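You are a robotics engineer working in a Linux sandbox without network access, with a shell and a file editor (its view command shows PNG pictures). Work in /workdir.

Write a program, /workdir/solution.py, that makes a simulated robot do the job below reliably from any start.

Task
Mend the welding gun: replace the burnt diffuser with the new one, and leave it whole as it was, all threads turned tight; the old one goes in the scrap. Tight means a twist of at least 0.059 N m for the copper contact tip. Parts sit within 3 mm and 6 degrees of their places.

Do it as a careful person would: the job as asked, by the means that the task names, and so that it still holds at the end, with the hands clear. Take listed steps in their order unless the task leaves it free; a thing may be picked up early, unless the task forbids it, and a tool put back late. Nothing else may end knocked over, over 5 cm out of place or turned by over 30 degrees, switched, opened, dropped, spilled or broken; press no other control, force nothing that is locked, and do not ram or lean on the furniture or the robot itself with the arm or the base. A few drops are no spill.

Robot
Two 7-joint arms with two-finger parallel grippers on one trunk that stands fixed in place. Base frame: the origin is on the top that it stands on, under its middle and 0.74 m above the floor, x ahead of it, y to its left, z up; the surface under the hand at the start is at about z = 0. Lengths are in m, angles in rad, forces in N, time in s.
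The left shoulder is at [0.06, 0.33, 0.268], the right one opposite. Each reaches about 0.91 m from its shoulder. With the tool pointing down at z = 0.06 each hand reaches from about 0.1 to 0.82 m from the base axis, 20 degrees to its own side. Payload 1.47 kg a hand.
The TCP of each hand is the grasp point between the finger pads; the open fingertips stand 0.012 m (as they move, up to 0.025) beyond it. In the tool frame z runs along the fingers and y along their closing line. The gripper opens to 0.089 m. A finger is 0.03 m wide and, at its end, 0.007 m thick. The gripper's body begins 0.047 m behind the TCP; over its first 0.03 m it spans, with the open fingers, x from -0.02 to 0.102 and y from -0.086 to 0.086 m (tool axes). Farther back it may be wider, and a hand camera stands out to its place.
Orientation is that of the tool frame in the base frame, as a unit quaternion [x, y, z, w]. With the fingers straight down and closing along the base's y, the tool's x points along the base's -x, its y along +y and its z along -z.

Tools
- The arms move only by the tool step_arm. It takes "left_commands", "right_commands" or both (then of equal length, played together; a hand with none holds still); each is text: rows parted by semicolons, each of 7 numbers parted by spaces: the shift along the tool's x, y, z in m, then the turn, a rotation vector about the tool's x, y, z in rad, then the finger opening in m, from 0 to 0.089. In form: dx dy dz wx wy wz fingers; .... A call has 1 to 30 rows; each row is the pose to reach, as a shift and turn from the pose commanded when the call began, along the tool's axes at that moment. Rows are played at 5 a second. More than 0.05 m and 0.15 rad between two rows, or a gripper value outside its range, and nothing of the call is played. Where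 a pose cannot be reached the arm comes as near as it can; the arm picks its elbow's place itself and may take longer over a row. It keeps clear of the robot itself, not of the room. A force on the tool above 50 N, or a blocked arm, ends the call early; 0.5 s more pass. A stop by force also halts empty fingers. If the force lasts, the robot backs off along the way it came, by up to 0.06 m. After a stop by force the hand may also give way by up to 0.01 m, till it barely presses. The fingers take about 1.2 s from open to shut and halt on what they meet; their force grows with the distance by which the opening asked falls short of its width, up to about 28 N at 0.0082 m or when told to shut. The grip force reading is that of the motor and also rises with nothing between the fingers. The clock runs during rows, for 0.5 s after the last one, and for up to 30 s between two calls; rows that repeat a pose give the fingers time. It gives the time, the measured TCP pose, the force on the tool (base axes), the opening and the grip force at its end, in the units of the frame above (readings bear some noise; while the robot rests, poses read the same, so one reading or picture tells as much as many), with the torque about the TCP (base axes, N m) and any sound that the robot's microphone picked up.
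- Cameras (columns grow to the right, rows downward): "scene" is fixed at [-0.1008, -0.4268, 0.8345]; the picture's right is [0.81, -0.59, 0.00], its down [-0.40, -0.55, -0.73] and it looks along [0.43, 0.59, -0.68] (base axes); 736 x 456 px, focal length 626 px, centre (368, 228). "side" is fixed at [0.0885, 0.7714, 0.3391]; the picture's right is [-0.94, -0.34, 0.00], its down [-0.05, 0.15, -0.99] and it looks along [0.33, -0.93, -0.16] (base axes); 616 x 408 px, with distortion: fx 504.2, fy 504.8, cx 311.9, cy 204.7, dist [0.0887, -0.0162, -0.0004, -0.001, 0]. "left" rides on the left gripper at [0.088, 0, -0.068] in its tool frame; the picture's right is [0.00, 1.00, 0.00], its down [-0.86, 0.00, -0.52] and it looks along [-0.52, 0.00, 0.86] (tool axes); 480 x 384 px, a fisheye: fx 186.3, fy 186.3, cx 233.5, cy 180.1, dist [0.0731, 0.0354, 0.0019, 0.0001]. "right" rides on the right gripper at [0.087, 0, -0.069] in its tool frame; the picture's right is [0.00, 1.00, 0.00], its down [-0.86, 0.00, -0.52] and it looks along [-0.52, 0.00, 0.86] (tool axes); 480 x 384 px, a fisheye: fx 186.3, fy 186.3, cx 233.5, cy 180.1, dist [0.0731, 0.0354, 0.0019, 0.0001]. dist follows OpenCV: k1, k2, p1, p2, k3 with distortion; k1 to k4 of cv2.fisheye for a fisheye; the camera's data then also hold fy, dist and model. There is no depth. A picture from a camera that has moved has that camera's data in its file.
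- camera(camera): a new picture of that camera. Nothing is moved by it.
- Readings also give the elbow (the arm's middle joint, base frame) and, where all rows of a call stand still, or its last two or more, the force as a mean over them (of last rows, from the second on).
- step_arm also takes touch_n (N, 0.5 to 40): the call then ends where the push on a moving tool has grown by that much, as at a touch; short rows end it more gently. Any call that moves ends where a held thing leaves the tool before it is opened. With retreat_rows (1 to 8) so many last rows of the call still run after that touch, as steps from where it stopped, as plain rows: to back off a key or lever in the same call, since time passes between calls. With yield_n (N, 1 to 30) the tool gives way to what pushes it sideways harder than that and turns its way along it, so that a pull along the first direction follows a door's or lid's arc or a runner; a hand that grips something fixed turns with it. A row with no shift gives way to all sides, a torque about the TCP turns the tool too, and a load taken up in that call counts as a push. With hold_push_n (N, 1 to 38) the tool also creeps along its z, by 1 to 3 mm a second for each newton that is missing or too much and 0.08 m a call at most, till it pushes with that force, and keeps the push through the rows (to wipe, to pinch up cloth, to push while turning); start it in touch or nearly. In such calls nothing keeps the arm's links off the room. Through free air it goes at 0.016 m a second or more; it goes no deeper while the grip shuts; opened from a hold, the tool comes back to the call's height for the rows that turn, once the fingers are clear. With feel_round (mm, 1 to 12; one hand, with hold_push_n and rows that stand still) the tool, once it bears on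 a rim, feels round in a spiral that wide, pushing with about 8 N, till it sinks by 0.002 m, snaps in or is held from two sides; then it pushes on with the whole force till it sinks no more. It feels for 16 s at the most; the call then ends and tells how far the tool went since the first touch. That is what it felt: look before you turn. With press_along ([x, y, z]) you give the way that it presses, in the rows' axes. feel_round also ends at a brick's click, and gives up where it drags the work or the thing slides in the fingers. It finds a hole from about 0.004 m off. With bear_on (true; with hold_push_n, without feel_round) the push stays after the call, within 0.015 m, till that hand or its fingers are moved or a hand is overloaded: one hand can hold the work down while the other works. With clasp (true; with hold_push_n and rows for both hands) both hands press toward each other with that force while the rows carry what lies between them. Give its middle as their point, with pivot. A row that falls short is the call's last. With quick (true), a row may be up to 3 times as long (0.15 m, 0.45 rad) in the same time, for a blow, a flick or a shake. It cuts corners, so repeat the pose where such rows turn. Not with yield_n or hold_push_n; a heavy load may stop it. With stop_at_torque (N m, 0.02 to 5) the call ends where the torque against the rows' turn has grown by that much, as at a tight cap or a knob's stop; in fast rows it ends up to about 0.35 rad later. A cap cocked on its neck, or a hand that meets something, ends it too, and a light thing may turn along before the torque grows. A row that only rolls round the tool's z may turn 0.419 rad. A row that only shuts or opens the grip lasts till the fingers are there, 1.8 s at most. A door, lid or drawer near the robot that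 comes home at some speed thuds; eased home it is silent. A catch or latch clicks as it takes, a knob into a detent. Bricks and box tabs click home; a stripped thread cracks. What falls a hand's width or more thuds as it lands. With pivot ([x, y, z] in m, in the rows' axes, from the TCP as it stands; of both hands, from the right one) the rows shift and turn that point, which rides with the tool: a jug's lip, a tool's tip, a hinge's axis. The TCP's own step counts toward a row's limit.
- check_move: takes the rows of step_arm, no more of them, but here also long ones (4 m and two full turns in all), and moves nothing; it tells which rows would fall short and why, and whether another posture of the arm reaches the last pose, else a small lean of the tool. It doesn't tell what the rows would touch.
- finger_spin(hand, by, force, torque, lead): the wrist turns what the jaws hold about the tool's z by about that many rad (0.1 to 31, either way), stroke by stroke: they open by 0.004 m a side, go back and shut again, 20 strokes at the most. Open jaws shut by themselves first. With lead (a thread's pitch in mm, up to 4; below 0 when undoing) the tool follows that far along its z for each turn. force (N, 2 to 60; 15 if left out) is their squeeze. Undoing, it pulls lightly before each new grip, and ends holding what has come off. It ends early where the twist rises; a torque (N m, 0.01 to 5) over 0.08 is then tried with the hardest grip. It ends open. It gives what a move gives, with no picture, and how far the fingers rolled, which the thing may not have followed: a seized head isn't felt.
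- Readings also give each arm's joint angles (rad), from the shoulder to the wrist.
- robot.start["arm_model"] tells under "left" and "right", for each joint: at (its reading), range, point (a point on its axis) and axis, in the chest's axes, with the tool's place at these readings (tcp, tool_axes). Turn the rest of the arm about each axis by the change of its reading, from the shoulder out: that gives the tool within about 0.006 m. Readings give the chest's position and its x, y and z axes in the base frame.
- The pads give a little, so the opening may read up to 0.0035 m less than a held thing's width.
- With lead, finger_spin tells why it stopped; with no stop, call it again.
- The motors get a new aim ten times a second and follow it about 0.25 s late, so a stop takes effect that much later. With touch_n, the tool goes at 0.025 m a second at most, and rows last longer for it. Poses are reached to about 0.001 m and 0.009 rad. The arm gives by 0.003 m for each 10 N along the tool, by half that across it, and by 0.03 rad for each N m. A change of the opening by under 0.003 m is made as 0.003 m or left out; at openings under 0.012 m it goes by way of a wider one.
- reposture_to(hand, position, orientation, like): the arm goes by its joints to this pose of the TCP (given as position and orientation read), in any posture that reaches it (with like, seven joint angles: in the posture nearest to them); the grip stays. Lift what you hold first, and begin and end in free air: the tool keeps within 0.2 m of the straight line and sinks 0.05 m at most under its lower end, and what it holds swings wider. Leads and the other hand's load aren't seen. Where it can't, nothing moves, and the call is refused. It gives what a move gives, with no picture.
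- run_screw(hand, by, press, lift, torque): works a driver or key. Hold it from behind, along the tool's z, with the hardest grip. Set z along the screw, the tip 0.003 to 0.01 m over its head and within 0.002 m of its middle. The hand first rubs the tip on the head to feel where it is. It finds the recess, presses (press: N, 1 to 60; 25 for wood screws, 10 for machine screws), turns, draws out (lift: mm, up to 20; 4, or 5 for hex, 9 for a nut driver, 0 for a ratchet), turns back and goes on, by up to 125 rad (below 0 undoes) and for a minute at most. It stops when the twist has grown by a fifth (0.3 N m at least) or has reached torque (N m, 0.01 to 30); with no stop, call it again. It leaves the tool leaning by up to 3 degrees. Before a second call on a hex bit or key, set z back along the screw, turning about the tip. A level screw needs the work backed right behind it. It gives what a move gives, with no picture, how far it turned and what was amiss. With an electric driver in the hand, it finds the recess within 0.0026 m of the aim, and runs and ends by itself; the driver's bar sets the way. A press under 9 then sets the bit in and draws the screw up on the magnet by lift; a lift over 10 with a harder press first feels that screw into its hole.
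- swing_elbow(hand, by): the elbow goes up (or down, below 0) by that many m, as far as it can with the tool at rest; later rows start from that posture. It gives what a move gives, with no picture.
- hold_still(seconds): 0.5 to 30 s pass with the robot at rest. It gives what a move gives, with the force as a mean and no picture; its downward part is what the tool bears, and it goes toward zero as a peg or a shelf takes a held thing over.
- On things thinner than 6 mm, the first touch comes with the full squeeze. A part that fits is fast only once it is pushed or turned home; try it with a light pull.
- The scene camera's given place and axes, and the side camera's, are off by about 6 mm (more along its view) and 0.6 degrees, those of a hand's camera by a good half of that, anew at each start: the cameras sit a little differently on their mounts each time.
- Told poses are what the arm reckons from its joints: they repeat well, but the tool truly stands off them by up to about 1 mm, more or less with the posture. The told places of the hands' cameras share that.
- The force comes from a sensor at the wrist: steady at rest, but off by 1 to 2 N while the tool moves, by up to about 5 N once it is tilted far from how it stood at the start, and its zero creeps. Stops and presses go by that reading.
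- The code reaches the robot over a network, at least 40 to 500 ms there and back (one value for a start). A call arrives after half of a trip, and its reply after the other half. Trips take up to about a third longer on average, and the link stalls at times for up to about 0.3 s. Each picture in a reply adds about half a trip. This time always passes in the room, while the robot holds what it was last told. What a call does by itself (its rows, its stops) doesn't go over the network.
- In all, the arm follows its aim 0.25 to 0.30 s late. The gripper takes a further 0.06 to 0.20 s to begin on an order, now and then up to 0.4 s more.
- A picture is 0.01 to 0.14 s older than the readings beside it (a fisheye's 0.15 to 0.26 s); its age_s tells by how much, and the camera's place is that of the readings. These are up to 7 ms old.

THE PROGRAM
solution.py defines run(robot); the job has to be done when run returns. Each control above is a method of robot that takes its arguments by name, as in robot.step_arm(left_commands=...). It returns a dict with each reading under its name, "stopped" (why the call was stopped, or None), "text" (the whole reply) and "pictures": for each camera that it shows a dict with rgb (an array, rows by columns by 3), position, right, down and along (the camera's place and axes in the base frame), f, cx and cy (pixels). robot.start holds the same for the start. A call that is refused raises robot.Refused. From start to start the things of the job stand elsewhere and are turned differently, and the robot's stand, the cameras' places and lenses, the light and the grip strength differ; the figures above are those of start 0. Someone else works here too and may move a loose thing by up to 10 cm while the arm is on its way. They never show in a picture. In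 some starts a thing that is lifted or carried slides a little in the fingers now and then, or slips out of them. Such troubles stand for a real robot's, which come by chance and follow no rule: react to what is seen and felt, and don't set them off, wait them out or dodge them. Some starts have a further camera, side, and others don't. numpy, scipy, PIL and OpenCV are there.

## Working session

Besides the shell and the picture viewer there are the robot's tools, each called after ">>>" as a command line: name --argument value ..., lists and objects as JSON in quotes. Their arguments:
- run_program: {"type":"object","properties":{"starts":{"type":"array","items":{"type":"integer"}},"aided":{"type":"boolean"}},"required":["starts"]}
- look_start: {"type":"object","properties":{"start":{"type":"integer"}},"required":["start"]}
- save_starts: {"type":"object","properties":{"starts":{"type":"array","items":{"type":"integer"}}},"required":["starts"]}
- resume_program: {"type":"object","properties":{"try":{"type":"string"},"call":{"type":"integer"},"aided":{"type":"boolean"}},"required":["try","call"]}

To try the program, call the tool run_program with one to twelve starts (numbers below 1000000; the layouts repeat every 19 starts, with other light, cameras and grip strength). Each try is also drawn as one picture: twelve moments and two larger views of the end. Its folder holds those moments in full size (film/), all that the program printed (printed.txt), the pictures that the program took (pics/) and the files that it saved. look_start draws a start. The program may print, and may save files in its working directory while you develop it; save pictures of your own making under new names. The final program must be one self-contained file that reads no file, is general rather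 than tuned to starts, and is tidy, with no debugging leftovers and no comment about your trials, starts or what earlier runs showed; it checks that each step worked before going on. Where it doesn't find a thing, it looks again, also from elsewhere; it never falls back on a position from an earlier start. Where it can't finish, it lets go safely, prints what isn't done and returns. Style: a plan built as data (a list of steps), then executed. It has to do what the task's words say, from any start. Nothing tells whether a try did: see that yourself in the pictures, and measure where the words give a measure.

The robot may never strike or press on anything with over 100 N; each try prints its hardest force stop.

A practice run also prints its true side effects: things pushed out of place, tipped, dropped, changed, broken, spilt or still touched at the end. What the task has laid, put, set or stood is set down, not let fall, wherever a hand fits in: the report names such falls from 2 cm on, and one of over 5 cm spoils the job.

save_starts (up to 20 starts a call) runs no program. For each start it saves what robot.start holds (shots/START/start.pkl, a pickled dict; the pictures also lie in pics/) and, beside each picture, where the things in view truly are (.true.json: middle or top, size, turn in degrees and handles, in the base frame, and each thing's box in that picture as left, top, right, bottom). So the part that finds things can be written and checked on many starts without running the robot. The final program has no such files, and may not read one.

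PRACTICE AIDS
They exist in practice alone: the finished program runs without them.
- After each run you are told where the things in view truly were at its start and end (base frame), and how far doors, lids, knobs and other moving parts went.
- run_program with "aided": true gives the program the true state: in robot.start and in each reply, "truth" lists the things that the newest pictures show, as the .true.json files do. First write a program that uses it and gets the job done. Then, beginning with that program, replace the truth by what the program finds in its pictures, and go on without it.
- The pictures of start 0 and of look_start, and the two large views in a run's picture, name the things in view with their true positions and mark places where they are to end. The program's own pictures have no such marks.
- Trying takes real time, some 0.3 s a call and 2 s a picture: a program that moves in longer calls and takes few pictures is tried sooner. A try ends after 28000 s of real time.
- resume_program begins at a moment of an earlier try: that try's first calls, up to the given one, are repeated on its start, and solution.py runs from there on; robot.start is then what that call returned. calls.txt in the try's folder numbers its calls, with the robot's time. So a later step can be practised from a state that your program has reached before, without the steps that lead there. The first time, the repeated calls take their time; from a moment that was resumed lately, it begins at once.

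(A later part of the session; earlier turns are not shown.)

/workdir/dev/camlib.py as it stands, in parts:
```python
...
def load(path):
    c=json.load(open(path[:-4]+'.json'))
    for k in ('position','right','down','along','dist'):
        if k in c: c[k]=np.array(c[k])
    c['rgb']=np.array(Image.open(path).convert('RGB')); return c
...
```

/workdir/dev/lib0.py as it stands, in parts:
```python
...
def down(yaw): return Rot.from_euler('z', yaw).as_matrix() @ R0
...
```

```bash
cd /workdir && ls runs/011_start0 && cat runs/011_start0/printed.txt | head -50; tail -20 runs/010_start2/calls.txt; sed -n 115,130p runs/010_start2/calls.txt
```

```text
calls.txt
film
film.png
log.txt
printed.txt
solution.py
[ 0.3804 -0.0758  0.0903] -30 [-1.136, -0.901, 1.822, 1.957, 0.983, 1.143, 2.887] [0.0063, 0.0928, 0.4401] ["left joints allow a turn about the tool's z of: [6.283, -0.175]"]
[ 0.3815 -0.0749  0.2452] -30 [-1.061, -0.754, 1.562, 1.761, 0.766, 1.442, 2.991] [0.008, 0.13, 0.4821] ["left joints allow a turn about the tool's z of: [6.283, -0.175]"]
[0.3082 0.0115 0.245 ] -9 [-0.792, -1.201, 1.105, 2.136, 1.007, 1.733, 3.06] [-0.092, 0.1091, 0.3961] ["left hand out of reach, approached as far as the arm can: row 4 (row 4: the arm would meet the robot's body; short by 0.018 m and 0.052 rad)", "left joints allow a turn about the tool's z of: [6.283, 0.0]"]
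[0.3073 0.012  0.2441] -9 [-0.791, -1.201, 1.105, 2.14, 1.005, 1.733, 3.058] [-0.0929, 0.109, 0.3959] ["left hand out of reach, approached as far as the arm can: row 1 (row 1: the arm would meet the robot's body; short by 0.026 m and 0.0 rad)", "left joints allow a turn about the tool's z of: [6.283, 0.0]"]
167 474.0 s step_arm
168 475.0 s step_arm
169 475.9 s step_arm
170 476.9 s step_arm
171 478.0 s step_arm
172 478.9 s step_arm
173 479.9 s step_arm
174 480.9 s step_arm
175 481.8 s step_arm
176 482.9 s step_arm
177 483.9 s step_arm
178 484.8 s step_arm
179 485.8 s step_arm
180 486.8 s step_arm
181 487.7 s step_arm
182 488.7 s step_arm
183 489.7 s step_arm
184 491.8 s step_arm
185 493.2 s step_arm
186 493.5 s camera
115 277.4 s camera
116 279.3 s step_arm
117 280.4 s step_arm
118 280.7 s camera
119 282.6 s step_arm
120 287.4 s step_arm
121 290.7 s step_arm
122 292.1 s step_arm
123 292.3 s camera
124 294.9 s step_arm
125 312.0 s step_arm
126 314.0 s step_arm
127 315.0 s step_arm
128 315.2 s camera
129 316.5 s step_arm
130 319.1 s step_arm
```

>>> resume_program --try "010_start2" --call 123

```text
start 2: the program ran to its end; ended at 539 s after 75 calls; force stops 0; side effects: diffuser new is still touched; picture: runs/012_start2/film.png
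truly, at the start (base frame, m): new diffuser middle [0.091, 0.117, 0.01], turned -92.0 degrees; copper contact tip middle [0.275, 0.0, 0.146], turned -90.0 degrees; gas nozzle middle [0.275, 0.0, 0.134], turned -90.0 degrees; scrap top [0.315, 0.167, 0.004], turned 89.0 degrees; scrap tray middle [0.315, 0.167, 0.013], turned 89.0 degrees; leaflet middle [0.568, -0.077, 0.133], turned -102.0 degrees; tip rest middle [0.38, -0.15, 0.009], turned -90.0 degrees
truly, at the end (base frame, m): new diffuser middle [0.27, 0.004, 0.144], turned 15.0 degrees; copper contact tip middle [0.38, -0.127, 0.03], turned 90.0 degrees; gas nozzle middle [0.19, 0.04, 0.036], turned -121.0 degrees; burnt diffuser middle [0.317, 0.166, 0.014], turned -91.0 degrees; scrap top [0.315, 0.167, 0.004], turned 89.0 degrees; scrap tray middle [0.315, 0.167, 0.013], turned 89.0 degrees; tip rest middle [0.38, -0.15, 0.009], turned -90.0 degrees; leaflet middle [0.568, -0.077, 0.133], turned -102.0 degrees
2 1.2 [ -0.5  -0.2 163.3] -> [  1.3   0.5 143.2] 5.4s it sank and bears again, or is
2 1.2 [  2.3  -0.7 163.5] -> [7.000e-01 1.000e-01 1.432e+02] 12.7s it sank and bears again, or is
direct [0.276  0.0009 0.1576]
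2 1.2 [  2.6  -0.4 163.1] -> [1.600e+00 1.000e-01 1.432e+02] 12.3s it sank and bears again, or is
3 1.2 [  1.2   0.8 162.5] -> [  0.9   0.2 142.7] 13.6s it sank and bears again, or is
3 1.2 [ -0.4   0.3 163. ] -> [  0.8   0.2 142.9] 5.6s it sank and bears again, or is
3 1.2 [  1.2  -0.8 162.8] -> [  1.2   0.8 142.9] 5.1s it sank and bears again, or is
3 2.0 [ -0.5   1.  162.7] -> [ 1.400e+00 -1.000e-01  1.427e+02] 5.4s it sank and bears again, or is
3 2.0 [  0.3  -0.7 162.7] -> [  0.9  -0.  142.7] 5.5s it sank and bears again, or is
3 2.0 [ 2.80e+00 -1.00e-01  1.63e+02] -> [  1.2   0.8 142.5] 6.4s it sank and bears again, or is
3 2.0 [  1.5  -1.7 162.9] -> [  1.3   0.6 142.5] 6.7s it sank and bears again, or is
4 2.0 [ -0.7  -0.4 162.7] -> [ 1.100e+00 -1.000e-01  1.426e+02] 5.6s it sank and bears again, or is
4 2.0 [  0.2   0.8 162.6] -> [  1.5   0.4 142.5] 19.3s it sank and bears again, or is
4 2.0 [  2.1  -2.  162.5] -> [  1.6   0.8 142.4] 6.9s it sank and bears again, or is
4 3 [  1.    2.9 162.7] -> [  2.5   2.6 162.4] 17.3s 
4 3 [ -0.7   1.8 162.5] -> [  1.7   0.2 142.4] 6.5s it sank and bears again, or is
4 3 [  3.1   1.9 162.5] -> [  1.1   0.9 142.2] 5.9s it sank and bears again, or is
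6 3 [ -1.3   1.8 162.8] -> [  0.6   0.3 142.2] 7.5s it sank and bears again, or is
6 3 [  1.4   2.9 162.4] -> [ -3.7   4.2 162.4] 17.4s
```

```bash
cd /workdir && cat dev/camlib.py dev/geo.py dev/mont.py dev/mk.py; ls runs/010_start3/pics | grep png | tr '\n' ' '; python3 - <<'E'
import json
for i,l in enumerate(open('runs/010_start3/truths.jsonl')):
    d=json.loads(l); print(i,d['cam'],d['tag'],[round(v,3) for v in d['tcp']] if d['tcp'] else None, d['w'])
E
```

```text
import numpy as np, json, cv2
from PIL import Image
def load(path):
    c=json.load(open(path[:-4]+'.json'))
    for k in ('position','right','down','along','dist'):
        if k in c: c[k]=np.array(c[k])
    c['rgb']=np.array(Image.open(path).convert('RGB')); return c
def project(c,P):
    P=np.asarray(P,float); d=P-c['position']
    x,y,z=d@c['right'],d@c['down'],d@c['along']
    if c.get('model')=='fisheye':
        r=np.hypot(x,y)+1e-12; t=np.arctan2(r,z); k=c['dist']; t2=t*t
        s=t*(1+t2*(k[0]+t2*(k[1]+t2*(k[2]+t2*k[3]))))/r
        u,v=x*s,y*s
    else:
        u,v=x/z,y/z
        if 'dist' in c:
            k1,k2,p1,p2,k3=c['dist']; r2=u*u+v*v; s=1+r2*(k1+r2*(k2+r2*k3))
            u,v=u*s+2*p1*u*v+p2*(r2+2*u*u), v*s+p1*(r2+2*v*v)+2*p2*u*v
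    return np.stack([c['cx']+c['f']*u,c['cy']+c.get('fy',c['f'])*v],-1)
def ortho(c,centre,half,z,res):
    n=int(2*half/res); a=(np.arange(n)-(n-1)/2)*res
    X,Y=np.meshgrid(centre[0]-a,centre[1]-a,indexing='ij')
    uv=project(c,np.stack([X,Y,np.full_like(X,z)],-1)).astype(np.float32)
    return cv2.remap(c['rgb'],uv[...,0],uv[...,1],cv2.INTER_CUBIC)
import sys; sys.path.insert(0,'dev')
from camlib import *
def plane(c,org,ax,ay,nx,ny,res):
    X,Y=np.meshgrid(np.arange(nx)*res,np.arange(ny)*res)
    P=np.array(org)+X[...,None]*np.array(ax)+Y[...,None]*np.array(ay)
    uv=project(c,P).astype(np.float32)
    im=cv2.remap(c['rgb'],uv[...,0],uv[...,1],cv2.INTER_CUBIC)
    im=np.clip((im/255.)**0.7*255,0,255).astype(np.uint8)
    st=int(round(0.05/res))
    im[::st,::3]=(0,255,0); im[::3,::st]=(0,255,0)
    return im
if __name__=='__main__':
    a=plane(load('runs/002_start0/pics/003_left.png'),(0.5,0.2,0.005),(0,-1,0),(-1,0,0),700,700,0.05/70)
    b=plane(load('shots/1/pics/000_scene.png'),(0.225,0.05,0.2),(0,-1,0),(0,0,-1),700,350,0.05/100)
    import glob
    c=plane(load('shots/6/pics/000_scene.png'),(0.2,0,0.25),(-1,0,0),(0,0,-1),350,350,0.05/60)
    d=plane(load('shots/2/pics/000_side.png'),(0.2,0,0.25),(-1,0,0),(0,0,-1),350,350,0.05/60)
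    Image.fromarray(np.hstack([a,np.vstack([b,np.hstack([c,d])])])).save('view/a.png')
import sys
from PIL import Image, ImageDraw
def mont(files, out, cols=2, scale=1.5, crop=None):
    ims=[]
    for f in files:
        im=Image.open(f).convert('RGB')
        if crop: im=im.crop(crop)
        im=im.resize((int(im.width*scale),int(im.height*scale)),Image.BICUBIC)
        ImageDraw.Draw(im).text((3,3),f.split('/')[-1],fill=(255,255,0)); ims.append(im)
    w=max(i.width for i in ims); h=max(i.height for i in ims)
    W=Image.new('RGB',(w*cols,h*((len(ims)+cols-1)//cols)))
    for k,i in enumerate(ims): W.paste(i,((k%cols)*w,(k//cols)*h))
    W.save(out)
if __name__=='__main__':
    a=sys.argv[1:]
    crop=tuple(map(int,a[3].split(','))) if a[3]!='-' else None
    mont(a[4:],a[0],int(a[1]),float(a[2]),crop)
import sys
s=open(sys.argv[1]).read()
open('/workdir/solution.py','w').write(s[:s.index('def run(robot)')]+open(sys.argv[2]).read())
000_left.png 000_right.png 000_scene.png 000_side.png 005_right.png 008_right.png 012_right.png 016_right.png 019_right.png 023_right.png 029_left.png 033_left.png 037_left.png 040_left.png 044_left.png 048_left.png 053_left.png 058_left.png 070_left.png 077_left.png 082_left.png 088_left.png 095_left.png 102_left.png 106_left.png 111_left.png 119_left.png 125_left.png 130_left.png 136_left.png 138_left.png 141_scene.png 142_left.png 144_scene.png 145_left.png 147_scene.png 148_left.png 0 right calib [0.175, -0.05, 0.3] 0.089
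1 right calib [0.174, -0.05, 0.21] 0.089
2 right calib [0.174, -0.05, 0.21] 0.089
3 right calib [0.175, -0.05, 0.21] 0.089
4 right calib [0.175, -0.05, 0.3] 0.089
5 right calib [0.175, -0.05, 0.21] 0.089
6 left calib [0.175, -0.05, 0.299] 0.089
7 left calib [0.175, -0.051, 0.21] 0.089
8 left calib [0.175, -0.05, 0.21] 0.089
9 left calib [0.175, -0.05, 0.21] 0.089
10 left calib [0.175, -0.05, 0.3] 0.089
11 left calib [0.175, -0.05, 0.21] 0.089
12 left survey [0.15, 0.1, 0.3] 0.089
13 left before nozzle [0.175, -0.05, 0.151] 0.0454
14 left held gas nozzle lifted [0.175, -0.05, 0.236] 0.0259
15 left held gas nozzle over spot [0.27, -0.059, 0.074] 0.0259
16 left nozzle stands [0.27, -0.059, 0.11] 0.0454
17 left tip on gun [0.176, -0.05, 0.19] 0.0294
18 left held copper contact tip lifted [0.175, -0.05, 0.2] 0.0141
19 left held copper contact tip over rest [0.28, -0.177, 0.07] 0.0141
20 left tip stands [0.28, -0.175, 0.09] 0.0301
21 left old on gun [0.175, -0.05, 0.18] 0.0352
22 left held burnt diffuser lifted [0.175, -0.049, 0.18] 0.0189
23 left held burnt diffuser over tray [0.186, 0.201, 0.103] 0.0189
24 left old stands [0.185, 0.2, 0.1] 0.0349
25 left over new [0.226, 0.043, 0.1] 0.0349
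26 left around new [0.227, 0.044, 0.029] 0.0349
27 scene  None None
28 left slipped [0.227, 0.044, 0.08] 0.0
29 scene  None None
30 left slipped [0.227, 0.044, 0.08] 0.0
31 scene  None None
32 left slipped [0.227, 0.044, 0.08] 0.0
```

```bash
cd /workdir && P=runs/010_start3/pics; python3 dev/mont.py view/a.png 4 0.9 - $P/000_left.png $P/029_left.png $P/033_left.png $P/048_left.png $P/053_left.png $P/070_left.png $P/082_left.png $P/088_left.png $P/095_left.png $P/102_left.png $P/106_left.png $P/111_left.png $P/119_left.png $P/130_left.png $P/136_left.png $P/138_left.png
```

```text
(no output)
```

View /workdir/view/a.png

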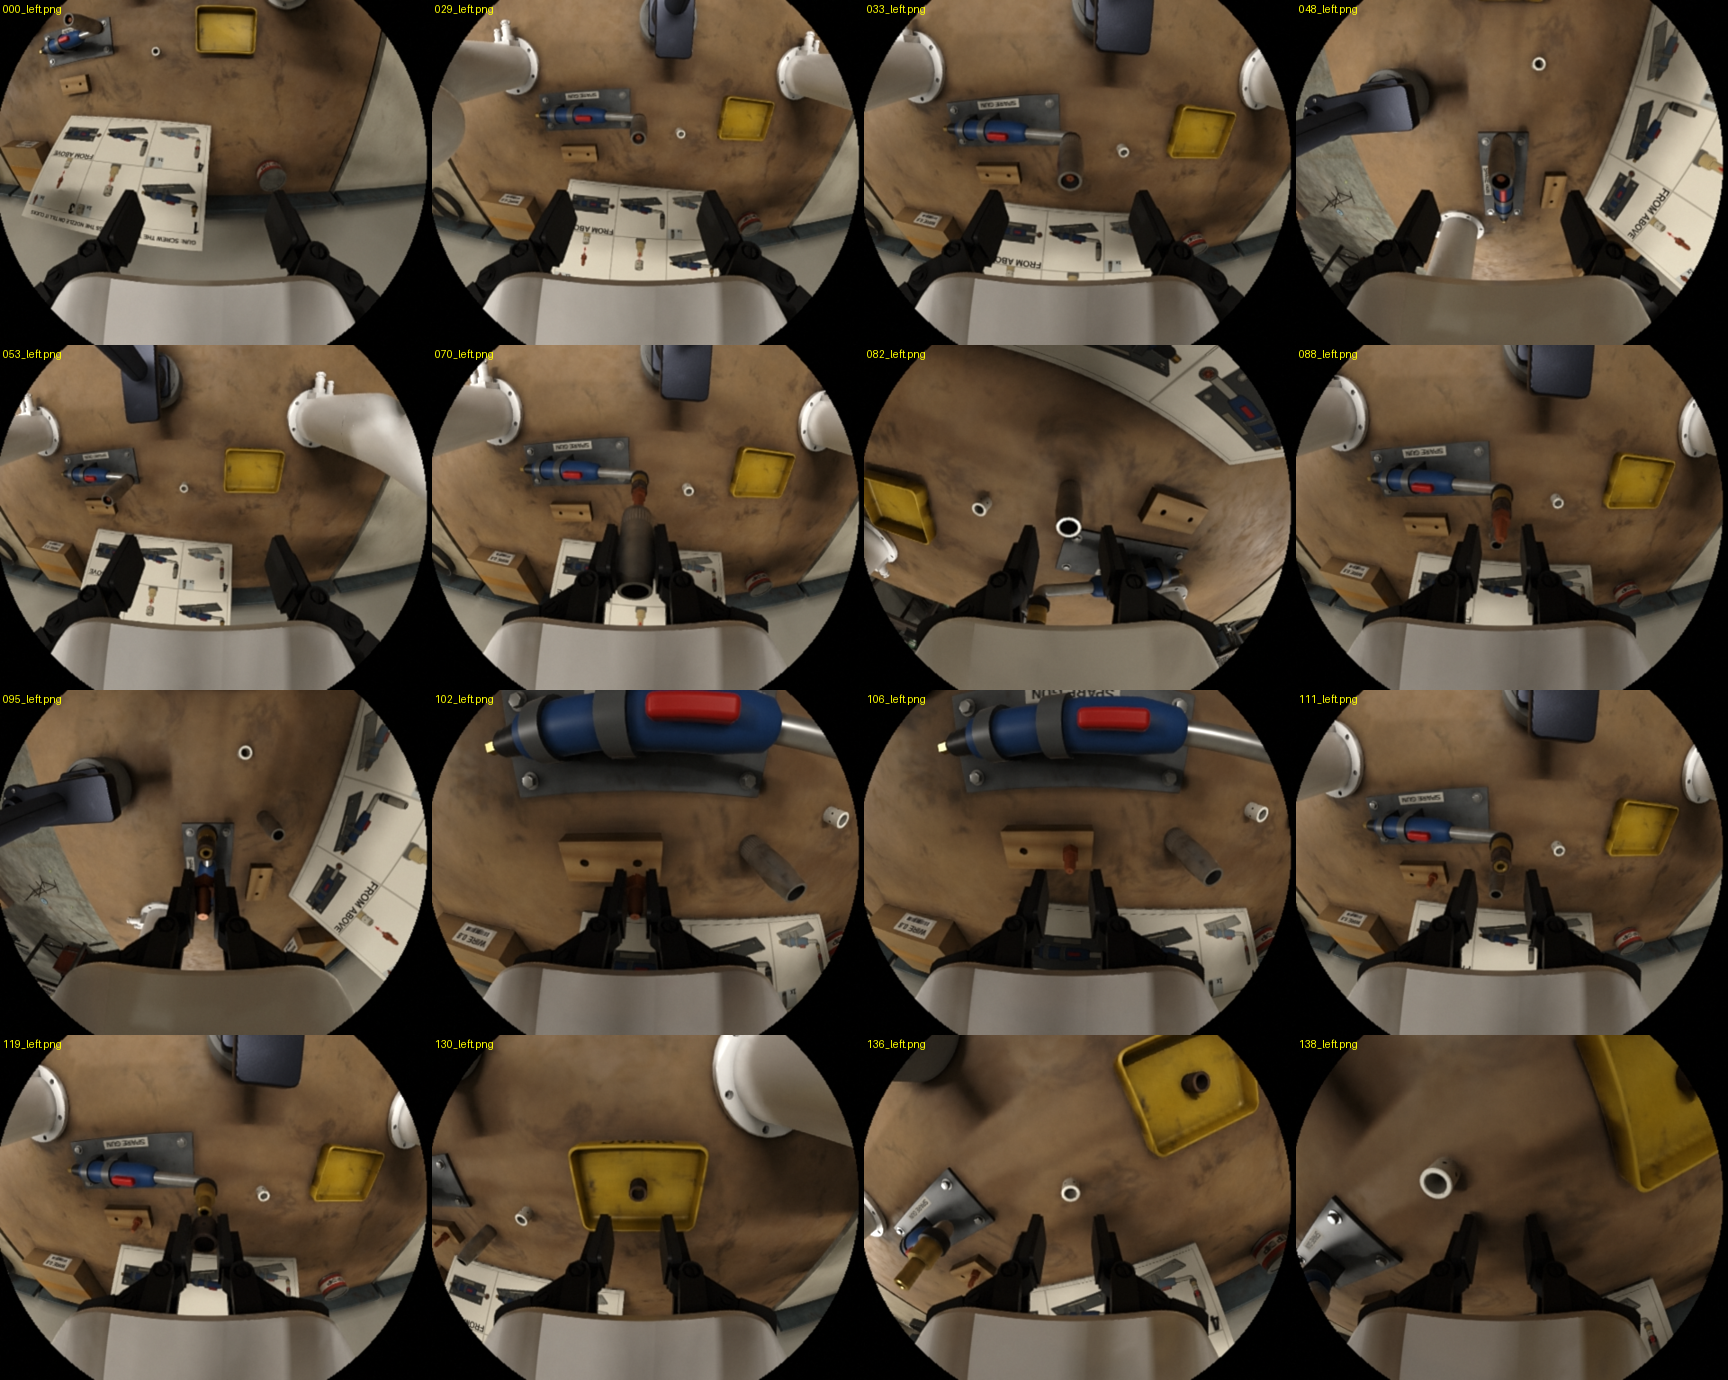

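```bash
cd /workdir && grep -h "pull \|pull old" runs/010_start*/log.txt | tr '\n' ';'; echo; grep -h "in hand" runs/010_start*/log.txt | awk '{$1=$1};1' | sort | awk '{print}' | cut -c1-100 | head -70; tail -32 runs/010_start4/log.txt | cut -c1-160
```

```text
pull -15.4;pull -16.0;pull -15.9;pull old -0.5;pull -17.7;pull old -0.2;pull -14.9;pull old -0.2;pull -18.8;pull old -0.4;pull -15.2;pull old -0.4;pull -16.3;pull old -0.1;
lifted burnt diffuser in hand [ 0.2 -0.1 18.9] tilt 0 w 0.0184
lifted burnt diffuser in hand [ 0.2 -0.2 19.1] tilt 0 w 0.0189
lifted burnt diffuser in hand [ 0.8 -0.6 18.6] tilt 0 w 0.0189
lifted burnt diffuser in hand [-0.2 -0. 18.3] tilt 0 w 0.0189
lifted burnt diffuser in hand [-0.7 -0.1 18.3] tilt 0 w 0.0189
lifted burnt diffuser in hand [-1.3 -0.4 19.1] tilt 0 w 0.0188
lifted copper contact tip in hand [ 0.3 -0.2 14. ] tilt 1 w 0.0139
lifted copper contact tip in hand [ 0.3 0.1 14.4] tilt 1 w 0.0141
lifted copper contact tip in hand [ 0.4 -0.6 13.9] tilt 0 w 0.0139
lifted copper contact tip in hand [ 0.4 0.2 13.1] tilt 0 w 0.0141
lifted copper contact tip in hand [ 0.5 0.1 12.9] tilt 2 w 0.0144
lifted copper contact tip in hand [ 0.8 -0.3 13.3] tilt 1 w 0.014
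lifted copper contact tip in hand [ 1.9 0.1 14.2] tilt 0 w 0.014
lifted copper contact tip in hand [-0. 0.3 15.1] tilt 1 w 0.0139
lifted copper contact tip in hand [-0.1 -0.4 14.2] tilt 0 w 0.014
lifted copper contact tip in hand [-0.1 0.5 14.1] tilt 1 w 0.014
lifted copper contact tip in hand [-0.3 -0.2 14.7] tilt 1 w 0.014
lifted copper contact tip in hand [-0.4 -1. 12.9] tilt 0 w 0.014
lifted gas nozzle in hand [ 0. -0.6 16.7] tilt 0 w 0.0259
lifted gas nozzle in hand [ 0.1 -0.2 16.3] tilt 0 w 0.0259
lifted gas nozzle in hand [ 0.1 0.2 15.9] tilt 0 w 0.026
lifted gas nozzle in hand [ 0.4 -0.3 17.3] tilt 0 w 0.026
lifted gas nozzle in hand [ 0.8 0.1 16.5] tilt 0 w 0.026
lifted gas nozzle in hand [ 0.9 -0.1 17.1] tilt 1 w 0.026
lifted gas nozzle in hand [-0.3 -0.4 16.6] tilt 0 w 0.026
lifted gas nozzle in hand [-0.4 -0.4 15.5] tilt 0 w 0.026
lifted gas nozzle in hand [-0.5 -0.4 16.2] tilt 0 w 0.026
lifted gas nozzle in hand [-0.5 0.1 17. ] tilt 1 w 0.0259
lifted gas nozzle in hand [-0.6 0.1 16.7] tilt 1 w 0.0259
lifted gas nozzle in hand [-0.9 0. 16.6] tilt 0 w 0.026
lifted new diffuser in hand [ 0.4 0.2 18.9] tilt 0 w 0.0189
lifted new diffuser in hand [ 0.7 0. 19.2] tilt 0 w 0.0184
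lifted new diffuser in hand [ 0.9 0.8 18.8] tilt 0 w 0.0189
lifted new diffuser in hand [-0.2 -0.5 19. ] tilt 0 w 0.0184
over gun copper contact tip in hand [ 1.1 0.4 13.2] tilt 2 w 0.0144
over gun copper contact tip in hand [ 1.6 -0.1 18.4] tilt 0 w 0.014
over gun copper contact tip in hand [-0.1 0.5 14.2] tilt 0 w 0.0139
over gun copper contact tip in hand [-0.2 -0.4 13.5] tilt 0 w 0.014
over gun gas nozzle in hand [ 0.1 0.5 17.7] tilt 0 w 0.0259
over gun gas nozzle in hand [ 0.4 -0.1 16.9] tilt 0 w 0.026
over gun gas nozzle in hand [ 1. -0.2 15.9] tilt 0 w 0.026
over gun gas nozzle in hand [-1. -0.2 15.9] tilt 0 w 0.026
over gun new diffuser in hand [ 0.7 0.2 19.5] tilt 0 w 0.0189
over gun new diffuser in hand [ 1.7 -0.2 19. ] tilt 0 w 0.0184
over gun new diffuser in hand [-0. 0.2 19.1] tilt 0 w 0.0189
over gun new diffuser in hand [-0.8 -0.4 18.3] tilt 0 w 0.0184
over rest copper contact tip in hand [ 0.3 -0.9 13.9] tilt 1 w 0.0139
over rest copper contact tip in hand [ 0.5 0.2 13.5] tilt 1 w 0.0141
over rest copper contact tip in hand [ 0.6 -0.2 14.6] tilt 1 w 0.0141
over rest copper contact tip in hand [ 0.7 0.6 15.3] tilt 1 w 0.0139
over rest copper contact tip in hand [ 1.2 -0.2 13.3] tilt 1 w 0.014
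over rest copper contact tip in hand [-0.1 -0.1 13.5] tilt 0 w 0.014
over rest copper contact tip in hand [-0.3 0.9 14. ] tilt 1 w 0.014
over rest copper contact tip in hand [-0.4 0.2 14.4] tilt 1 w 0.014
over spot gas nozzle in hand [ 0.1 -0.4 15.8] tilt 0 w 0.026
over spot gas nozzle in hand [ 0.1 -0.4 16.5] tilt 0 w 0.0259
over spot gas nozzle in hand [ 0.2 -0.6 16.3] tilt 0 w 0.026
over spot gas nozzle in hand [ 0.6 -0.4 16.1] tilt 1 w 0.026
over spot gas nozzle in hand [-0. -0.2 17.1] tilt 1 w 0.026
over spot gas nozzle in hand [-0.1 -1. 16.3] tilt 0 w 0.0259
over spot gas nozzle in hand [-0.2 0.2 16.8] tilt 0 w 0.0259
over spot gas nozzle in hand [-0.7 0.2 15.8] tilt 0 w 0.026
over tray burnt diffuser in hand [ 0. 0.7 18.9] tilt 0 w 0.0189
over tray burnt diffuser in hand [ 0.2 0.5 19.2] tilt 0 w 0.0189
over tray burnt diffuser in hand [ 0.6 -0.7 18.5] tilt 0 w 0.0189
over tray burnt diffuser in hand [ 1. 0.2 18.6] tilt 0 w 0.0184
over tray burnt diffuser in hand [-0.1 0.2 18.5] tilt 0 w 0.0189
over tray burnt diffuser in hand [-0.7 -0.1 19. ] tilt 0 w 0.0188
{'name': 'gas nozzle', 'centre': [0.19, -0.021, 0.036], 'size': [0.026, 0.026, 0.072], 'yaw': -135.0, 'tilt': 0, 'foot_top_z': [0.0, 0.072]}
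lifted gas nozzle in hand [-0.6  0.1 16.7] tilt 1 w 0.0259
over gun gas nozzle in hand [ 0.1  0.5 17.7] tilt 0 w 0.0259
    left 444.2 [ 0.2751 -0.05    0.1631] 0.0259 heard None stopped stopped in row 20 (left hand): the force on the tool changed by as much as was asked; the com
nozzle touch [ 0.2751 -0.05    0.1631]
[ 0.2754 -0.0503  0.1633] [-0.5  0.3  2.2]
[ 0.2754 -0.0503  0.1629] [ 0.  -0.1  3.3]
[ 0.2754 -0.0503  0.1621] [-1.8  2.1  6.7]
[ 0.2753 -0.0502  0.162 ] [-1.   1.4  7.2]
[ 0.2753 -0.0504  0.1612] [-1.7  2.5  9.9]
[ 0.2753 -0.0503  0.1576] [-0.6  0.9  5.7]
[ 0.2754 -0.0505  0.1574] [-2.1  2.5  7.5]
[ 0.2753 -0.0504  0.1571] [-1.9  3.  10.7]
[ 0.2753 -0.0504  0.1566] [-2.4  3.6 12.6]
[ 0.2754 -0.0505  0.1563] [-2.7  4.3 14.4]
[ 0.2762 -0.0505  0.1558] [-2.   6.  16.2]
[ 0.2767 -0.0506  0.155 ] [-2.2  7.2 17.8]
[ 0.2767 -0.0506  0.1538] [-1.5  6.3 18.3]
[ 0.277  -0.0507  0.1528] [-1.6  6.3 18.5]
[ 0.2771 -0.0507  0.1509] [-2.2  5.9 17.9]
[ 0.2771 -0.0505  0.1494] [-1.6  6.1 18.8]
[ 0.2772 -0.0507  0.1483] [-1.6  6.1 19. ]
[ 0.2771 -0.0505  0.1462] [-0.8  7.2 19.3]
[ 0.2771 -0.0503  0.1453] [-1.7  6.4 19.3]
[ 0.2772 -0.0504  0.1431] [-1.8  6.4 19.5]
[ 0.2773 -0.0505  0.1421] [-0.9  7.4 19.1]
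[ 0.2773 -0.0504  0.1404] [-0.5  8.  18.8]
[ 0.2772 -0.0503  0.1395] [-1.   8.  19.8]
[ 0.2773 -0.0503  0.1375] [-0.8  7.6 19.3]
[ 0.2771 -0.0504  0.1362] [-0.7  7.6 18.8]
{'name': 'gas nozzle', 'centre': [0.276, -0.05, 0.138], 'size': [0.026, 0.026, 0.072], 'yaw': -91.0, 'tilt': 2, 'foot_top_z': [0.102, 0.175]}
real 340.61090898513794
```

```bash
cd /workdir && cat > dev/p_hand.py <<'E'
import numpy as np
from scipy.spatial import cKDTree
from scipy.spatial.transform import Rotation

SAFE_Z = 0.245          # height at which the hand and its load clear everything near the gun
FINGERTIP = 0.025       # how far nearly shut fingers stand beyond the TCP
GIVE = 0.00015          # sideways give of the arm, m per N


class Trouble(Exception):
    """A step did not go as meant; it may be tried again."""


class Dropped(Trouble):
    """The held part has left the fingers."""


def wrap(angle):
    return (angle + np.pi) % (2 * np.pi) - np.pi


def tool_axes(yaw, lean=0.0):
    """Tool frame pointing down, turned by yaw about the vertical and leant about the closing line."""
    return Rotation.from_euler("ZY", [yaw, np.pi + lean]).as_matrix()


def at_height(point, z):
    return np.array([point[0], point[1], z])


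def rows_text(rows):
    return ";".join(" ".join(f"{value:.5f}" for value in row) for row in rows)


class Hand:
    """One arm, moved in base coordinates."""

    def __init__(self, robot, side):
        self.robot, self.side = robot, side
        self.base = np.array([0.06, 0.33 if side == "left" else -0.33])
        self.load = None
        self.read(robot.start)
        self.aim, self.aim_axes, self.opening = self.position, self.axes, min(self.width, 0.089)
        self.yaw = self.unwound(np.arctan2(-self.axes[0, 1], self.axes[1, 1]), self.position)
        self.lean = 0.0

    def read(self, reply):
        side = self.side
        self.reply, self.stopped = reply, reply.get("stopped")
        self.position = np.array(reply[side + "_position"])
        self.axes = Rotation.from_quat(reply[side + "_orientation"]).as_matrix()
        self.force = np.array(reply[side + "_force"])
        self.twist = -reply[side + "_moment"][2]
        self.width = reply[side + "_grip_width"]
        if reply.get('heard') or self.stopped: log('   ', side, reply['t'], self.position, self.width, reply.get('heard'), (self.stopped or '')[:130])  #DEV

    def bearing(self, point):
        return np.arctan2(point[1] - self.base[1], point[0] - self.base[0])

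    def unwound(self, yaw, point):
        """The same yaw, counted so that the wrist gets there without passing its stop."""
        return self.bearing(point) + (yaw - self.bearing(point)) % (2 * np.pi)

    def send(self, rows, position, axes, loaded, **options):
        """Play rows and keep track of the commanded pose, which the robot does not report."""
        self.read(self.robot.step_arm(**{self.side + "_commands": rows_text(rows)}, **options))
        reset = self.stopped or options.get("feel_round") or options.get("hold_push_n")
        short = not loaded and np.linalg.norm(self.position - position) > 0.004
        gain = 1.0 if reset or short else 0.0 if loaded else 0.35
        self.aim = position + gain * (self.position - position)
        self.aim_axes = axes @ Rotation.from_rotvec(
            gain * Rotation.from_matrix(axes.T @ self.axes).as_rotvec()).as_matrix()
        if reset or short:
            self.yaw += wrap(np.arctan2(-self.axes[0, 1], self.axes[1, 1]) - self.yaw)
        if self.load and (self.width < 0.004 or "left the" in (self.stopped or "")):
            raise Dropped(f"the {self.load.name} slipped out of the fingers")
        if not options and (self.stopped or short):
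            log(self.reply['text'][:600], self.reply[self.side + '_joint angles'])  #DEV
            raise Trouble(f"the {self.side} hand did not get where it was sent")

    def play(self, poses, loaded=False, **options):
        rows = [[*(self.aim_axes.T @ (position - self.aim)),
                 *Rotation.from_matrix(self.aim_axes.T @ axes).as_rotvec(), self.opening]
                for position, axes in poses]
        self.send(rows, *poses[-1], loaded, **options)

    def move(self, position, yaw=None, lean=None, step=0.035, settle=0, **options):
        """Go in a straight line."""
        start = np.array([*self.aim, self.yaw, self.lean])
        end = np.array([*position, self.yaw if yaw is None else self.unwound(yaw, position),
                        self.lean if lean is None else lean])
        way = end - start
        count = int(max(np.linalg.norm(way[:3]) / step, np.linalg.norm(way[3:]) / 0.13)) + 1
        points = [start + way * min(k + 1, count) / count for k in range(count + settle)]
        batch = 20 if np.linalg.norm(way[3:]) > 2.6 else 30
        for first in range(0, len(points), batch):
            part = points[first:first + batch]
            self.yaw, self.lean = part[-1][3:]
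            self.play([(point[:3], tool_axes(*point[3:])) for point in part], **options)
            if self.stopped:
                break

    def to_height(self, z, **options):
        self.move(at_height(self.aim, z), **options)

    def travel(self, position, yaw=None):
        """Go up, across and down."""
        if self.position[2] < SAFE_Z - 0.003:
            self.to_height(SAFE_Z)
        self.move(at_height(position, max(position[2], SAFE_Z)), yaw, 0.0)
        if position[2] < SAFE_Z:
            self.move(position)

    def fingers(self, opening):
        self.opening = opening
        self.play([(self.aim, self.aim_axes)] * 2, loaded=True)

    def touch_down(self, lowest, force=2.5, step=0.002):
        """Go down till something is felt; tell whether it was."""
        self.to_height(lowest, step=step, touch_n=force)
        return bool(self.stopped)

    def feel_in(self, width):
        """Search round for the opening that the held part is resting beside."""
        self.play([(self.aim, self.aim_axes)] * 3, hold_push_n=5, feel_round=width)

    def strain(self, rise, rest_force):
        """Pull or push a little further, giving way sideways; returns the upward force on the tool."""
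        sideways = (self.force - rest_force) * [1, 1, 0]
        self.move(self.aim + GIVE * sideways + [0, 0, rise], settle=1, loaded=True)
        return self.force[2] - rest_force[2]

    def roll(self, angle, step=0.41, **options):
        """Turn about the fingers' axis, clockwise from above for a positive angle."""
        count = int(abs(angle) / step) + 1
        rows = [[0, 0, 0, 0, 0, angle * (k + 1) / count, self.opening] for k in range(count)]
        self.yaw -= angle
        self.send(rows, self.aim, self.aim_axes @ Rotation.from_euler("z", angle).as_matrix(), True, **options)

    def reaches(self, stops, opening):
        """Whether the hand can pass through these (position, yaw) stops."""
        rows = [[*(self.aim_axes.T @ (position - self.aim)), 0, 0,
                 np.clip(self.yaw - self.unwound(yaw, position), -6.2, 6.2), opening] for position, yaw in stops]
        try:
            reply = self.robot.check_move(**{self.side + "_commands": rows_text(rows)})
        except self.robot.Refused:
            return False
        return "every row is in reach" in reply["text"]


E
cat > dev/p_log.py <<'E'
LOG=open('log.txt','w')
def log(*a):
    import numpy
    with numpy.printoptions(precision=4,suppress=True): print(*a,file=LOG,flush=True)
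E
cat > dev/e10.py <<'E'
def run(robot):
    L=Hand(robot,'left'); R=Hand(robot,'right')
    T={t['name']:t for t in robot.start['truth']}; g=np.array(T['gas nozzle']['centre'])*[1,1,0]
    def tr(n):
        t=[t for t in robot.camera(camera='left')['truth'] if t['name']==n]; return (t[0]['centre'],t[0]['yaw'],t[0]['tilt']) if t else None
    R.travel([.33,-.42,.36],0.)
    y0=np.radians(60)
    L.opening=0; L.travel(g+[0,0,.205],y0); L.touch_down(.18); print('top',L.position); L.to_height(.21)
    L.fingers(.045); L.to_height(.15,settle=1); f0=L.force; L.fingers(0)
    for i in range(12):
        f=L.strain(.001,f0); log(L.position,L.force,L.width)
        if L.reply.get('heard'): print('pop at',i,fp); break
        fp=L.force
    L.to_height(.235,step=.015); spot=g+[.1,.06,0]; L.travel(spot+[0,0,.07]); L.touch_down(.04); pn=L.position; L.fingers(.045)
    L.opening=.045; L.to_height(SAFE_Z); L.opening=0;L.travel(g+[0,0,.2],y0); L.touch_down(.18); print('tip top',L.position); L.to_height(.2)
    L.fingers(.026); L.to_height(.161,settle=1); f0=L.force; m0=L.twist; z=.161
    for k in range(12):
        L.fingers(0); w=L.width
        if k==0:
            for j in range(5): L.roll(-.06); log('undo',L.twist-m0)
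            L.roll(-np.pi+.3)
        else: L.roll(-np.pi)
        f1=L.force-f0; m=L.twist-m0; z+=.0005
        L.move(g+[0,0,z+.002],loaded=True,settle=1); f2=L.force-f0
        print(k,w,f1.round(1),round(m,2),f2.round(1),L.position[2],round(L.reply['t']))
        if f2[2]>-2: break
        L.move(g+[0,0,z],loaded=True); L.fingers(.026); L.roll(np.pi); L.move(g+[0,0,z],y0)
    L.to_height(.19,step=.01); print(tr('copper contact tip'),L.reply['left_joint angles'])
    L.move(g+[0,0,.175],y0+np.pi)
E
cat dev/p_log.py dev/p_hand.py dev/e10.py > solution.py
```

```text
(no output)
```

>>> run_program --starts '[4,0]' --aided true

```text
start 4: the program ran to its end; ended at 152 s after 94 calls; force stops 0; side effects: contact tip is still touched; picture: runs/013_start4/film.png
truly, at the start (base frame, m): new diffuser middle [0.351, -0.089, 0.01], turned -155.0 degrees; copper contact tip middle [0.275, -0.05, 0.146], turned -90.0 degrees; gas nozzle middle [0.275, -0.05, 0.134], turned -90.0 degrees; scrap top [0.236, 0.117, 0.004], turned 151.0 degrees; tip rest middle [0.38, -0.2, 0.009], turned -90.0 degrees; leaflet middle [0.576, -0.048, 0.133], turned -93.0 degrees; scrap tray middle [0.236, 0.117, 0.013], turned 151.0 degrees
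truly, at the end (base frame, m): new diffuser middle [0.351, -0.089, 0.01], turned -155.0 degrees; copper contact tip middle [0.275, -0.05, 0.159], turned -90.0 degrees; gas nozzle middle [0.375, 0.01, 0.036], turned -90.0 degrees; burnt diffuser middle [0.275, -0.05, 0.124], turned -90.0 degrees; scrap top [0.236, 0.117, 0.004], turned 151.0 degrees; scrap tray middle [0.236, 0.117, 0.013], turned 151.0 degrees; tip rest middle [0.38, -0.2, 0.009], turned -90.0 degrees; leaflet middle [0.576, -0.048, 0.133], turned -93.0 degrees
top [ 0.2752 -0.05    0.1946]
pop at 10 [ -0.6  -0.7 -19.1]
tip top [ 0.2751 -0.05    0.1906]
0 0.0144 [-0.2  0.1  0.2] -0.01 [ 0.8 -1.8 -5.1] 0.1612 70
1 0.0141 [-0.8  1.6  2.4] 0.0 [ 0.5 -0.6 -2.7] 0.1625 81
2 0.0141 [-0.2 -0.1 -0.1] 0.0 [ 1.  -1.8 -5.4] 0.1618 92
3 0.0141 [1.7 2.1 0.3] 0.02 [ 3.6 -1.  -6.3] 0.1628 104
4 0.0141 [1.9 2.  0.5] -0.01 [ 3.4 -0.1 -3.9] 0.164 115
5 0.0141 [1.8 2.  0.6] 0.01 [ 3.2 -0.1 -3.9] 0.1642 126
6 0.0141 [2.2 1.3 0.5] 0.02 [ 3.5 -0.8 -3.8] 0.1643 138
7 0.0141 [0.5 0.4 3.1] 0.02 [ 0.4 -0.5 -0.5] 0.1664 149
([0.275, -0.05, 0.175], -90.0, 0) [0.513, -0.079, 0.532, 2.229, 0.047, 0.981, 2.066]

start 0: the program ran to its end; ended at 149 s after 100 calls; force stops 0; side effects: contact tip is still touched; picture: runs/013_start0/film.png
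truly, at the start (base frame, m): new diffuser middle [0.379, 0.004, 0.01], turned 100.0 degrees; copper contact tip middle [0.275, 0.05, 0.146], turned -90.0 degrees; gas nozzle middle [0.275, 0.05, 0.134], turned -90.0 degrees; scrap top [0.194, 0.104, 0.004], turned 170.0 degrees; tip rest middle [0.38, -0.1, 0.009], turned -90.0 degrees; leaflet middle [0.547, 0.015, 0.133], turned -91.0 degrees
truly, at the end (base frame, m): new diffuser middle [0.379, 0.004, 0.01], turned 100.0 degrees; copper contact tip middle [0.275, 0.049, 0.16], turned 90.0 degrees; gas nozzle middle [0.376, 0.11, 0.036], turned -84.0 degrees; burnt diffuser middle [0.275, 0.049, 0.124], turned -90.0 degrees; scrap top [0.194, 0.104, 0.004], turned 170.0 degrees; scrap tray middle [0.194, 0.104, 0.013], turned 170.0 degrees; tip rest middle [0.38, -0.1, 0.009], turned -90.0 degrees; leaflet middle [0.547, 0.015, 0.133], turned -91.0 degrees
top [0.2756 0.0494 0.1946]
pop at 9 [-2.1  4.1 -5.6]
tip top [0.2746 0.0499 0.1906]
0 0.0139 [ 1.9  1.8 -0.1] 0.01 [ 3.2  0.6 -4.2] 0.1612 64
1 0.0143 [-1.5  1.2  2.5] 0.01 [ 1.2 -1.6 -5.2] 0.1619 75
2 0.0139 [-1.   0.6  2.9] 0.01 [ 1.7 -2.4 -4.1] 0.1624 85
3 0.0139 [-1.3  0.9  2.3] 0.0 [ 1.2 -1.7 -4.7] 0.1631 96
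4 0.0139 [-1.1  0.4  2.9] 0.02 [ 1.3 -2.5 -4.3] 0.1635 106
5 0.0143 [-0.7 -0.4 -0.1] -0.02 [ 1.  -2.  -5.8] 0.1636 116
6 0.0139 [-0.5  0.  -0.2] -0.01 [ 1.4 -2.3 -5.1] 0.1645 126
7 0.0139 [-0.7 -0.7 -0.2] 0.02 [ 0.9 -2.3 -5.2] 0.1648 136
8 0.0139 [-0.5 -0.2 -0.4] -0.01 [-0.4 -0.2 -0.7] 0.1669 147
([0.275, 0.049, 0.175], 90.0, 0) [0.353, -0.403, 0.529, 2.496, 0.236, 1.016, 1.766]
```

```bash
cd /workdir && head -40 runs/013_start4/log.txt | cut -c1-150; head -14 runs/013_start0/log.txt | cut -c1-150; tail -3 runs/013_start4/calls.txt
```

```text
    left 18.2 [ 0.2752 -0.05    0.1946] 0.0 None stopped in row 8 (left hand): the force on the tool changed by as much as was asked; the commanded po
[ 0.2751 -0.0497  0.15  ] [ 0.8 -1.5 -2.5] 0.0259
[ 0.2751 -0.0497  0.15  ] [ 1.1 -1.8 -5.8] 0.0259
[ 0.2752 -0.0498  0.15  ] [-1.2  0.5 -8.1] 0.0259
[ 0.2751 -0.0497  0.15  ] [  0.7  -2.  -12.3] 0.0259
[ 0.2752 -0.0497  0.1501] [ -0.2  -1.4 -13.7] 0.0259
[ 0.275  -0.0498  0.1501] [  2.3  -0.6 -15.6] 0.0259
[ 0.2751 -0.0498  0.1516] [  1.1  -1.5 -14.7] 0.0259
[ 0.2752 -0.0498  0.1518] [  0.6  -2.3 -16.3] 0.0259
[ 0.2752 -0.05    0.1519] [  1.2   0.2 -16.9] 0.0259
[ 0.2754 -0.05    0.1532] [ -0.6  -0.7 -19.1] 0.0259
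    left 37.7 [ 0.2766 -0.052   0.1658] 0.0259 pop 
[ 0.2766 -0.052   0.1658] [-3.7  4.1  1. ] 0.0259
    left 47.7 [0.3751 0.0097 0.052 ] 0.0259 None stopped in row 11 (left hand): the force on the tool changed by as much as was asked; the commanded p
    left 55.9 [ 0.2751 -0.05    0.1906] 0.0 None stopped in row 7 (left hand): the force on the tool changed by as much as was asked; the commanded po
undo 0.1
undo 0.1
undo 0.08
undo 0.08
undo 0.07
    left 17.3 [0.2756 0.0494 0.1946] 0.0 None stopped in row 7 (left hand): the force on the tool changed by as much as was asked; the commanded pose 
[0.2749 0.0499 0.1503] [ 1.2 -1.6 -2.8] 0.026
[0.2749 0.0499 0.1503] [-1.4  0.2 -5. ] 0.026
[0.2749 0.0499 0.1504] [ 0.5 -1.  -9.5] 0.026
[0.2749 0.0499 0.1504] [ -0.8  -0.9 -11.2] 0.026
[0.2749 0.0497 0.1509] [  1.    1.  -12.4] 0.026
[0.2749 0.0499 0.1517] [ -0.1  -0.6 -12.2] 0.026
[0.2748 0.0497 0.1524] [ -0.6  -1.2 -15.3] 0.026
[0.2749 0.0496 0.1531] [  1.5   1.2 -15. ] 0.026
[0.275  0.0496 0.1592] [-2.1  4.1 -5.6] 0.026
    left 34.1 [0.2749 0.0492 0.1624] 0.026 pop 
[0.2749 0.0492 0.1624] [-2.3  4.6 -1.2] 0.026
    left 43.4 [0.3757 0.1098 0.0525] 0.026 None stopped in row 11 (left hand): the force on the tool changed by as much as was asked; the commanded po
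    left 51.4 [0.2746 0.0499 0.1906] 0.0 None stopped in row 7 (left hand): the force on the tool changed by as much as was asked; the commanded pose 
92 150.2 s step_arm
93 150.4 s camera
94 151.4 s step_arm
```

```bash
cd /workdir && sed -i 's/self.twist = -reply/self.twist = reply/' dev/p_hand.py && cat > dev/e11.py <<'E'
def run(robot):
    L=Hand(robot,'left'); L.opening=0; g=np.array([.275,-.05,0]); y0=np.radians(60)
    def tr(n):
        t=[t for t in robot.camera(camera='left')['truth'] if t['name']==n]; return (t[0]['centre'],t[0]['yaw'],t[0]['tilt']) if t else None
    L.move(g+[0,0,.175],y0+np.pi,settle=1); f0=L.force; m0=L.twist
    for dy in (.004,.003,.002,.001,0):
        L.move(g+L.axes[:,1]*dy+[0,0,.173]); L.touch_down(.16,step=.001); print(dy,L.position); L.to_height(.173)
    L.touch_down(.16,step=.001); z=L.position[2]
    for a in range(3):
        L.move(g+[0,0,z-.001],loaded=True); L.roll(np.pi/3); L.move(g+[0,0,z+.0025],loaded=True,settle=1); print('pull',a,L.force-f0,L.position[2])
    for k in range(10):
        z-=.0005; L.move(g+[0,0,z],loaded=True); L.fingers(.026); L.roll(-np.pi); L.move(g+[0,0,z],y0+np.pi); m0=L.twist; L.fingers(0); m1=L.twist-m0; w=L.width
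        y=L.yaw; L.roll(np.pi,step=.2,stop_at_torque=.06)
        print(k,w,round(m1,2),round(L.twist-m0,2),np.degrees(y-L.yaw).round(),L.width,bool(L.stopped),L.reply['t'])
        if L.stopped: break
    for j in range(8):
        L.roll(.03); print('t',round(L.twist-m0,3),np.degrees(L.yaw).round(1),L.width)
        if L.twist-m0>.14: break
    for i in range(14):
        f=L.strain(.001,f0); log(L.position,L.force,L.width)
    L.fingers(.026); L.to_height(.2); print(tr('copper contact tip')); L.fingers(0); L.move(g+[0,0,.2]); L.touch_down(.18); print('top',L.position)
    L.opening=.045; L.travel(g+[.1,.06,.052],y0); L.fingers(0); L.travel(g+[0,0,.232],y0); f0=L.force; L.touch_down(.15,4,.004); print('noz',L.position)
    for i in range(25):
        f=L.strain(-.001,f0); log(L.position,L.force,L.width)
        if L.reply.get('heard') or f>24: break
    print(tr('gas nozzle'))
E
cat dev/p_log.py dev/p_hand.py dev/e11.py > solution.py
```

```text
(no output)
```

>>> resume_program --try "013_start4" --call 94 --aided true

```text
start 4: the program ran to its end; ended at 367 s after 135 calls; force stops 0; side effects: gas nozzle is still touched; picture: runs/014_start4/film.png
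truly, at the start (base frame, m): new diffuser middle [0.351, -0.089, 0.01], turned -155.0 degrees; copper contact tip middle [0.275, -0.05, 0.146], turned -90.0 degrees; gas nozzle middle [0.275, -0.05, 0.134], turned -90.0 degrees; scrap top [0.236, 0.117, 0.004], turned 151.0 degrees; tip rest middle [0.38, -0.2, 0.009], turned -90.0 degrees; leaflet middle [0.576, -0.048, 0.133], turned -93.0 degrees; scrap tray middle [0.236, 0.117, 0.013], turned 151.0 degrees
truly, at the end (base frame, m): new diffuser middle [0.351, -0.089, 0.01], turned -155.0 degrees; gas nozzle middle [0.274, -0.05, 0.139], turned -90.0 degrees; scrap top [0.236, 0.117, 0.004], turned 151.0 degrees; scrap tray middle [0.236, 0.117, 0.013], turned 151.0 degrees; tip rest middle [0.38, -0.2, 0.009], turned -90.0 degrees; leaflet middle [0.576, -0.048, 0.133], turned -93.0 degrees
0.004 [ 0.2787 -0.0526  0.1697]
0.003 [ 0.2775 -0.0514  0.1698]
0.002 [ 0.2769 -0.0512  0.1698]
0.001 [ 0.2759 -0.0501  0.1691]
0 [ 0.2749 -0.0501  0.1688]
pull 0 [ 0.   0.  -0.3] 0.172
pull 1 [-0.2  0.2 -0.2] 0.1719
pull 2 [ 0.1  0.1 -0.1] 0.1721
0 0.0141 0.01 0.0 180.0 0.0141 False 196.8
1 0.0141 0.0 0.01 180.0 0.0141 False 210.5
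2 0.0144 0.02 0.01 180.0 0.0144 False 222.3
3 0.0144 0.01 0.01 180.0 0.0144 False 233.8
4 0.0141 0.0 0.01 180.0 0.0141 False 245.7
5 0.0141 0.01 0.0 180.0 0.0141 False 257.4
6 0.0144 0.01 0.0 180.0 0.0141 False 269.8
7 0.0141 0.01 0.0 180.0 0.0141 False 283.2
8 0.0141 0.01 -0.01 111.0 0.0144 True 293.7
t 0.3 127.7 0.0144
([0.275, -0.05, 0.146], -19.0, 0)
top [ 0.2752 -0.0495  0.1904]
noz [ 0.275  -0.0506  0.1625]
([0.274, -0.05, 0.139], -90.0, 1)
```

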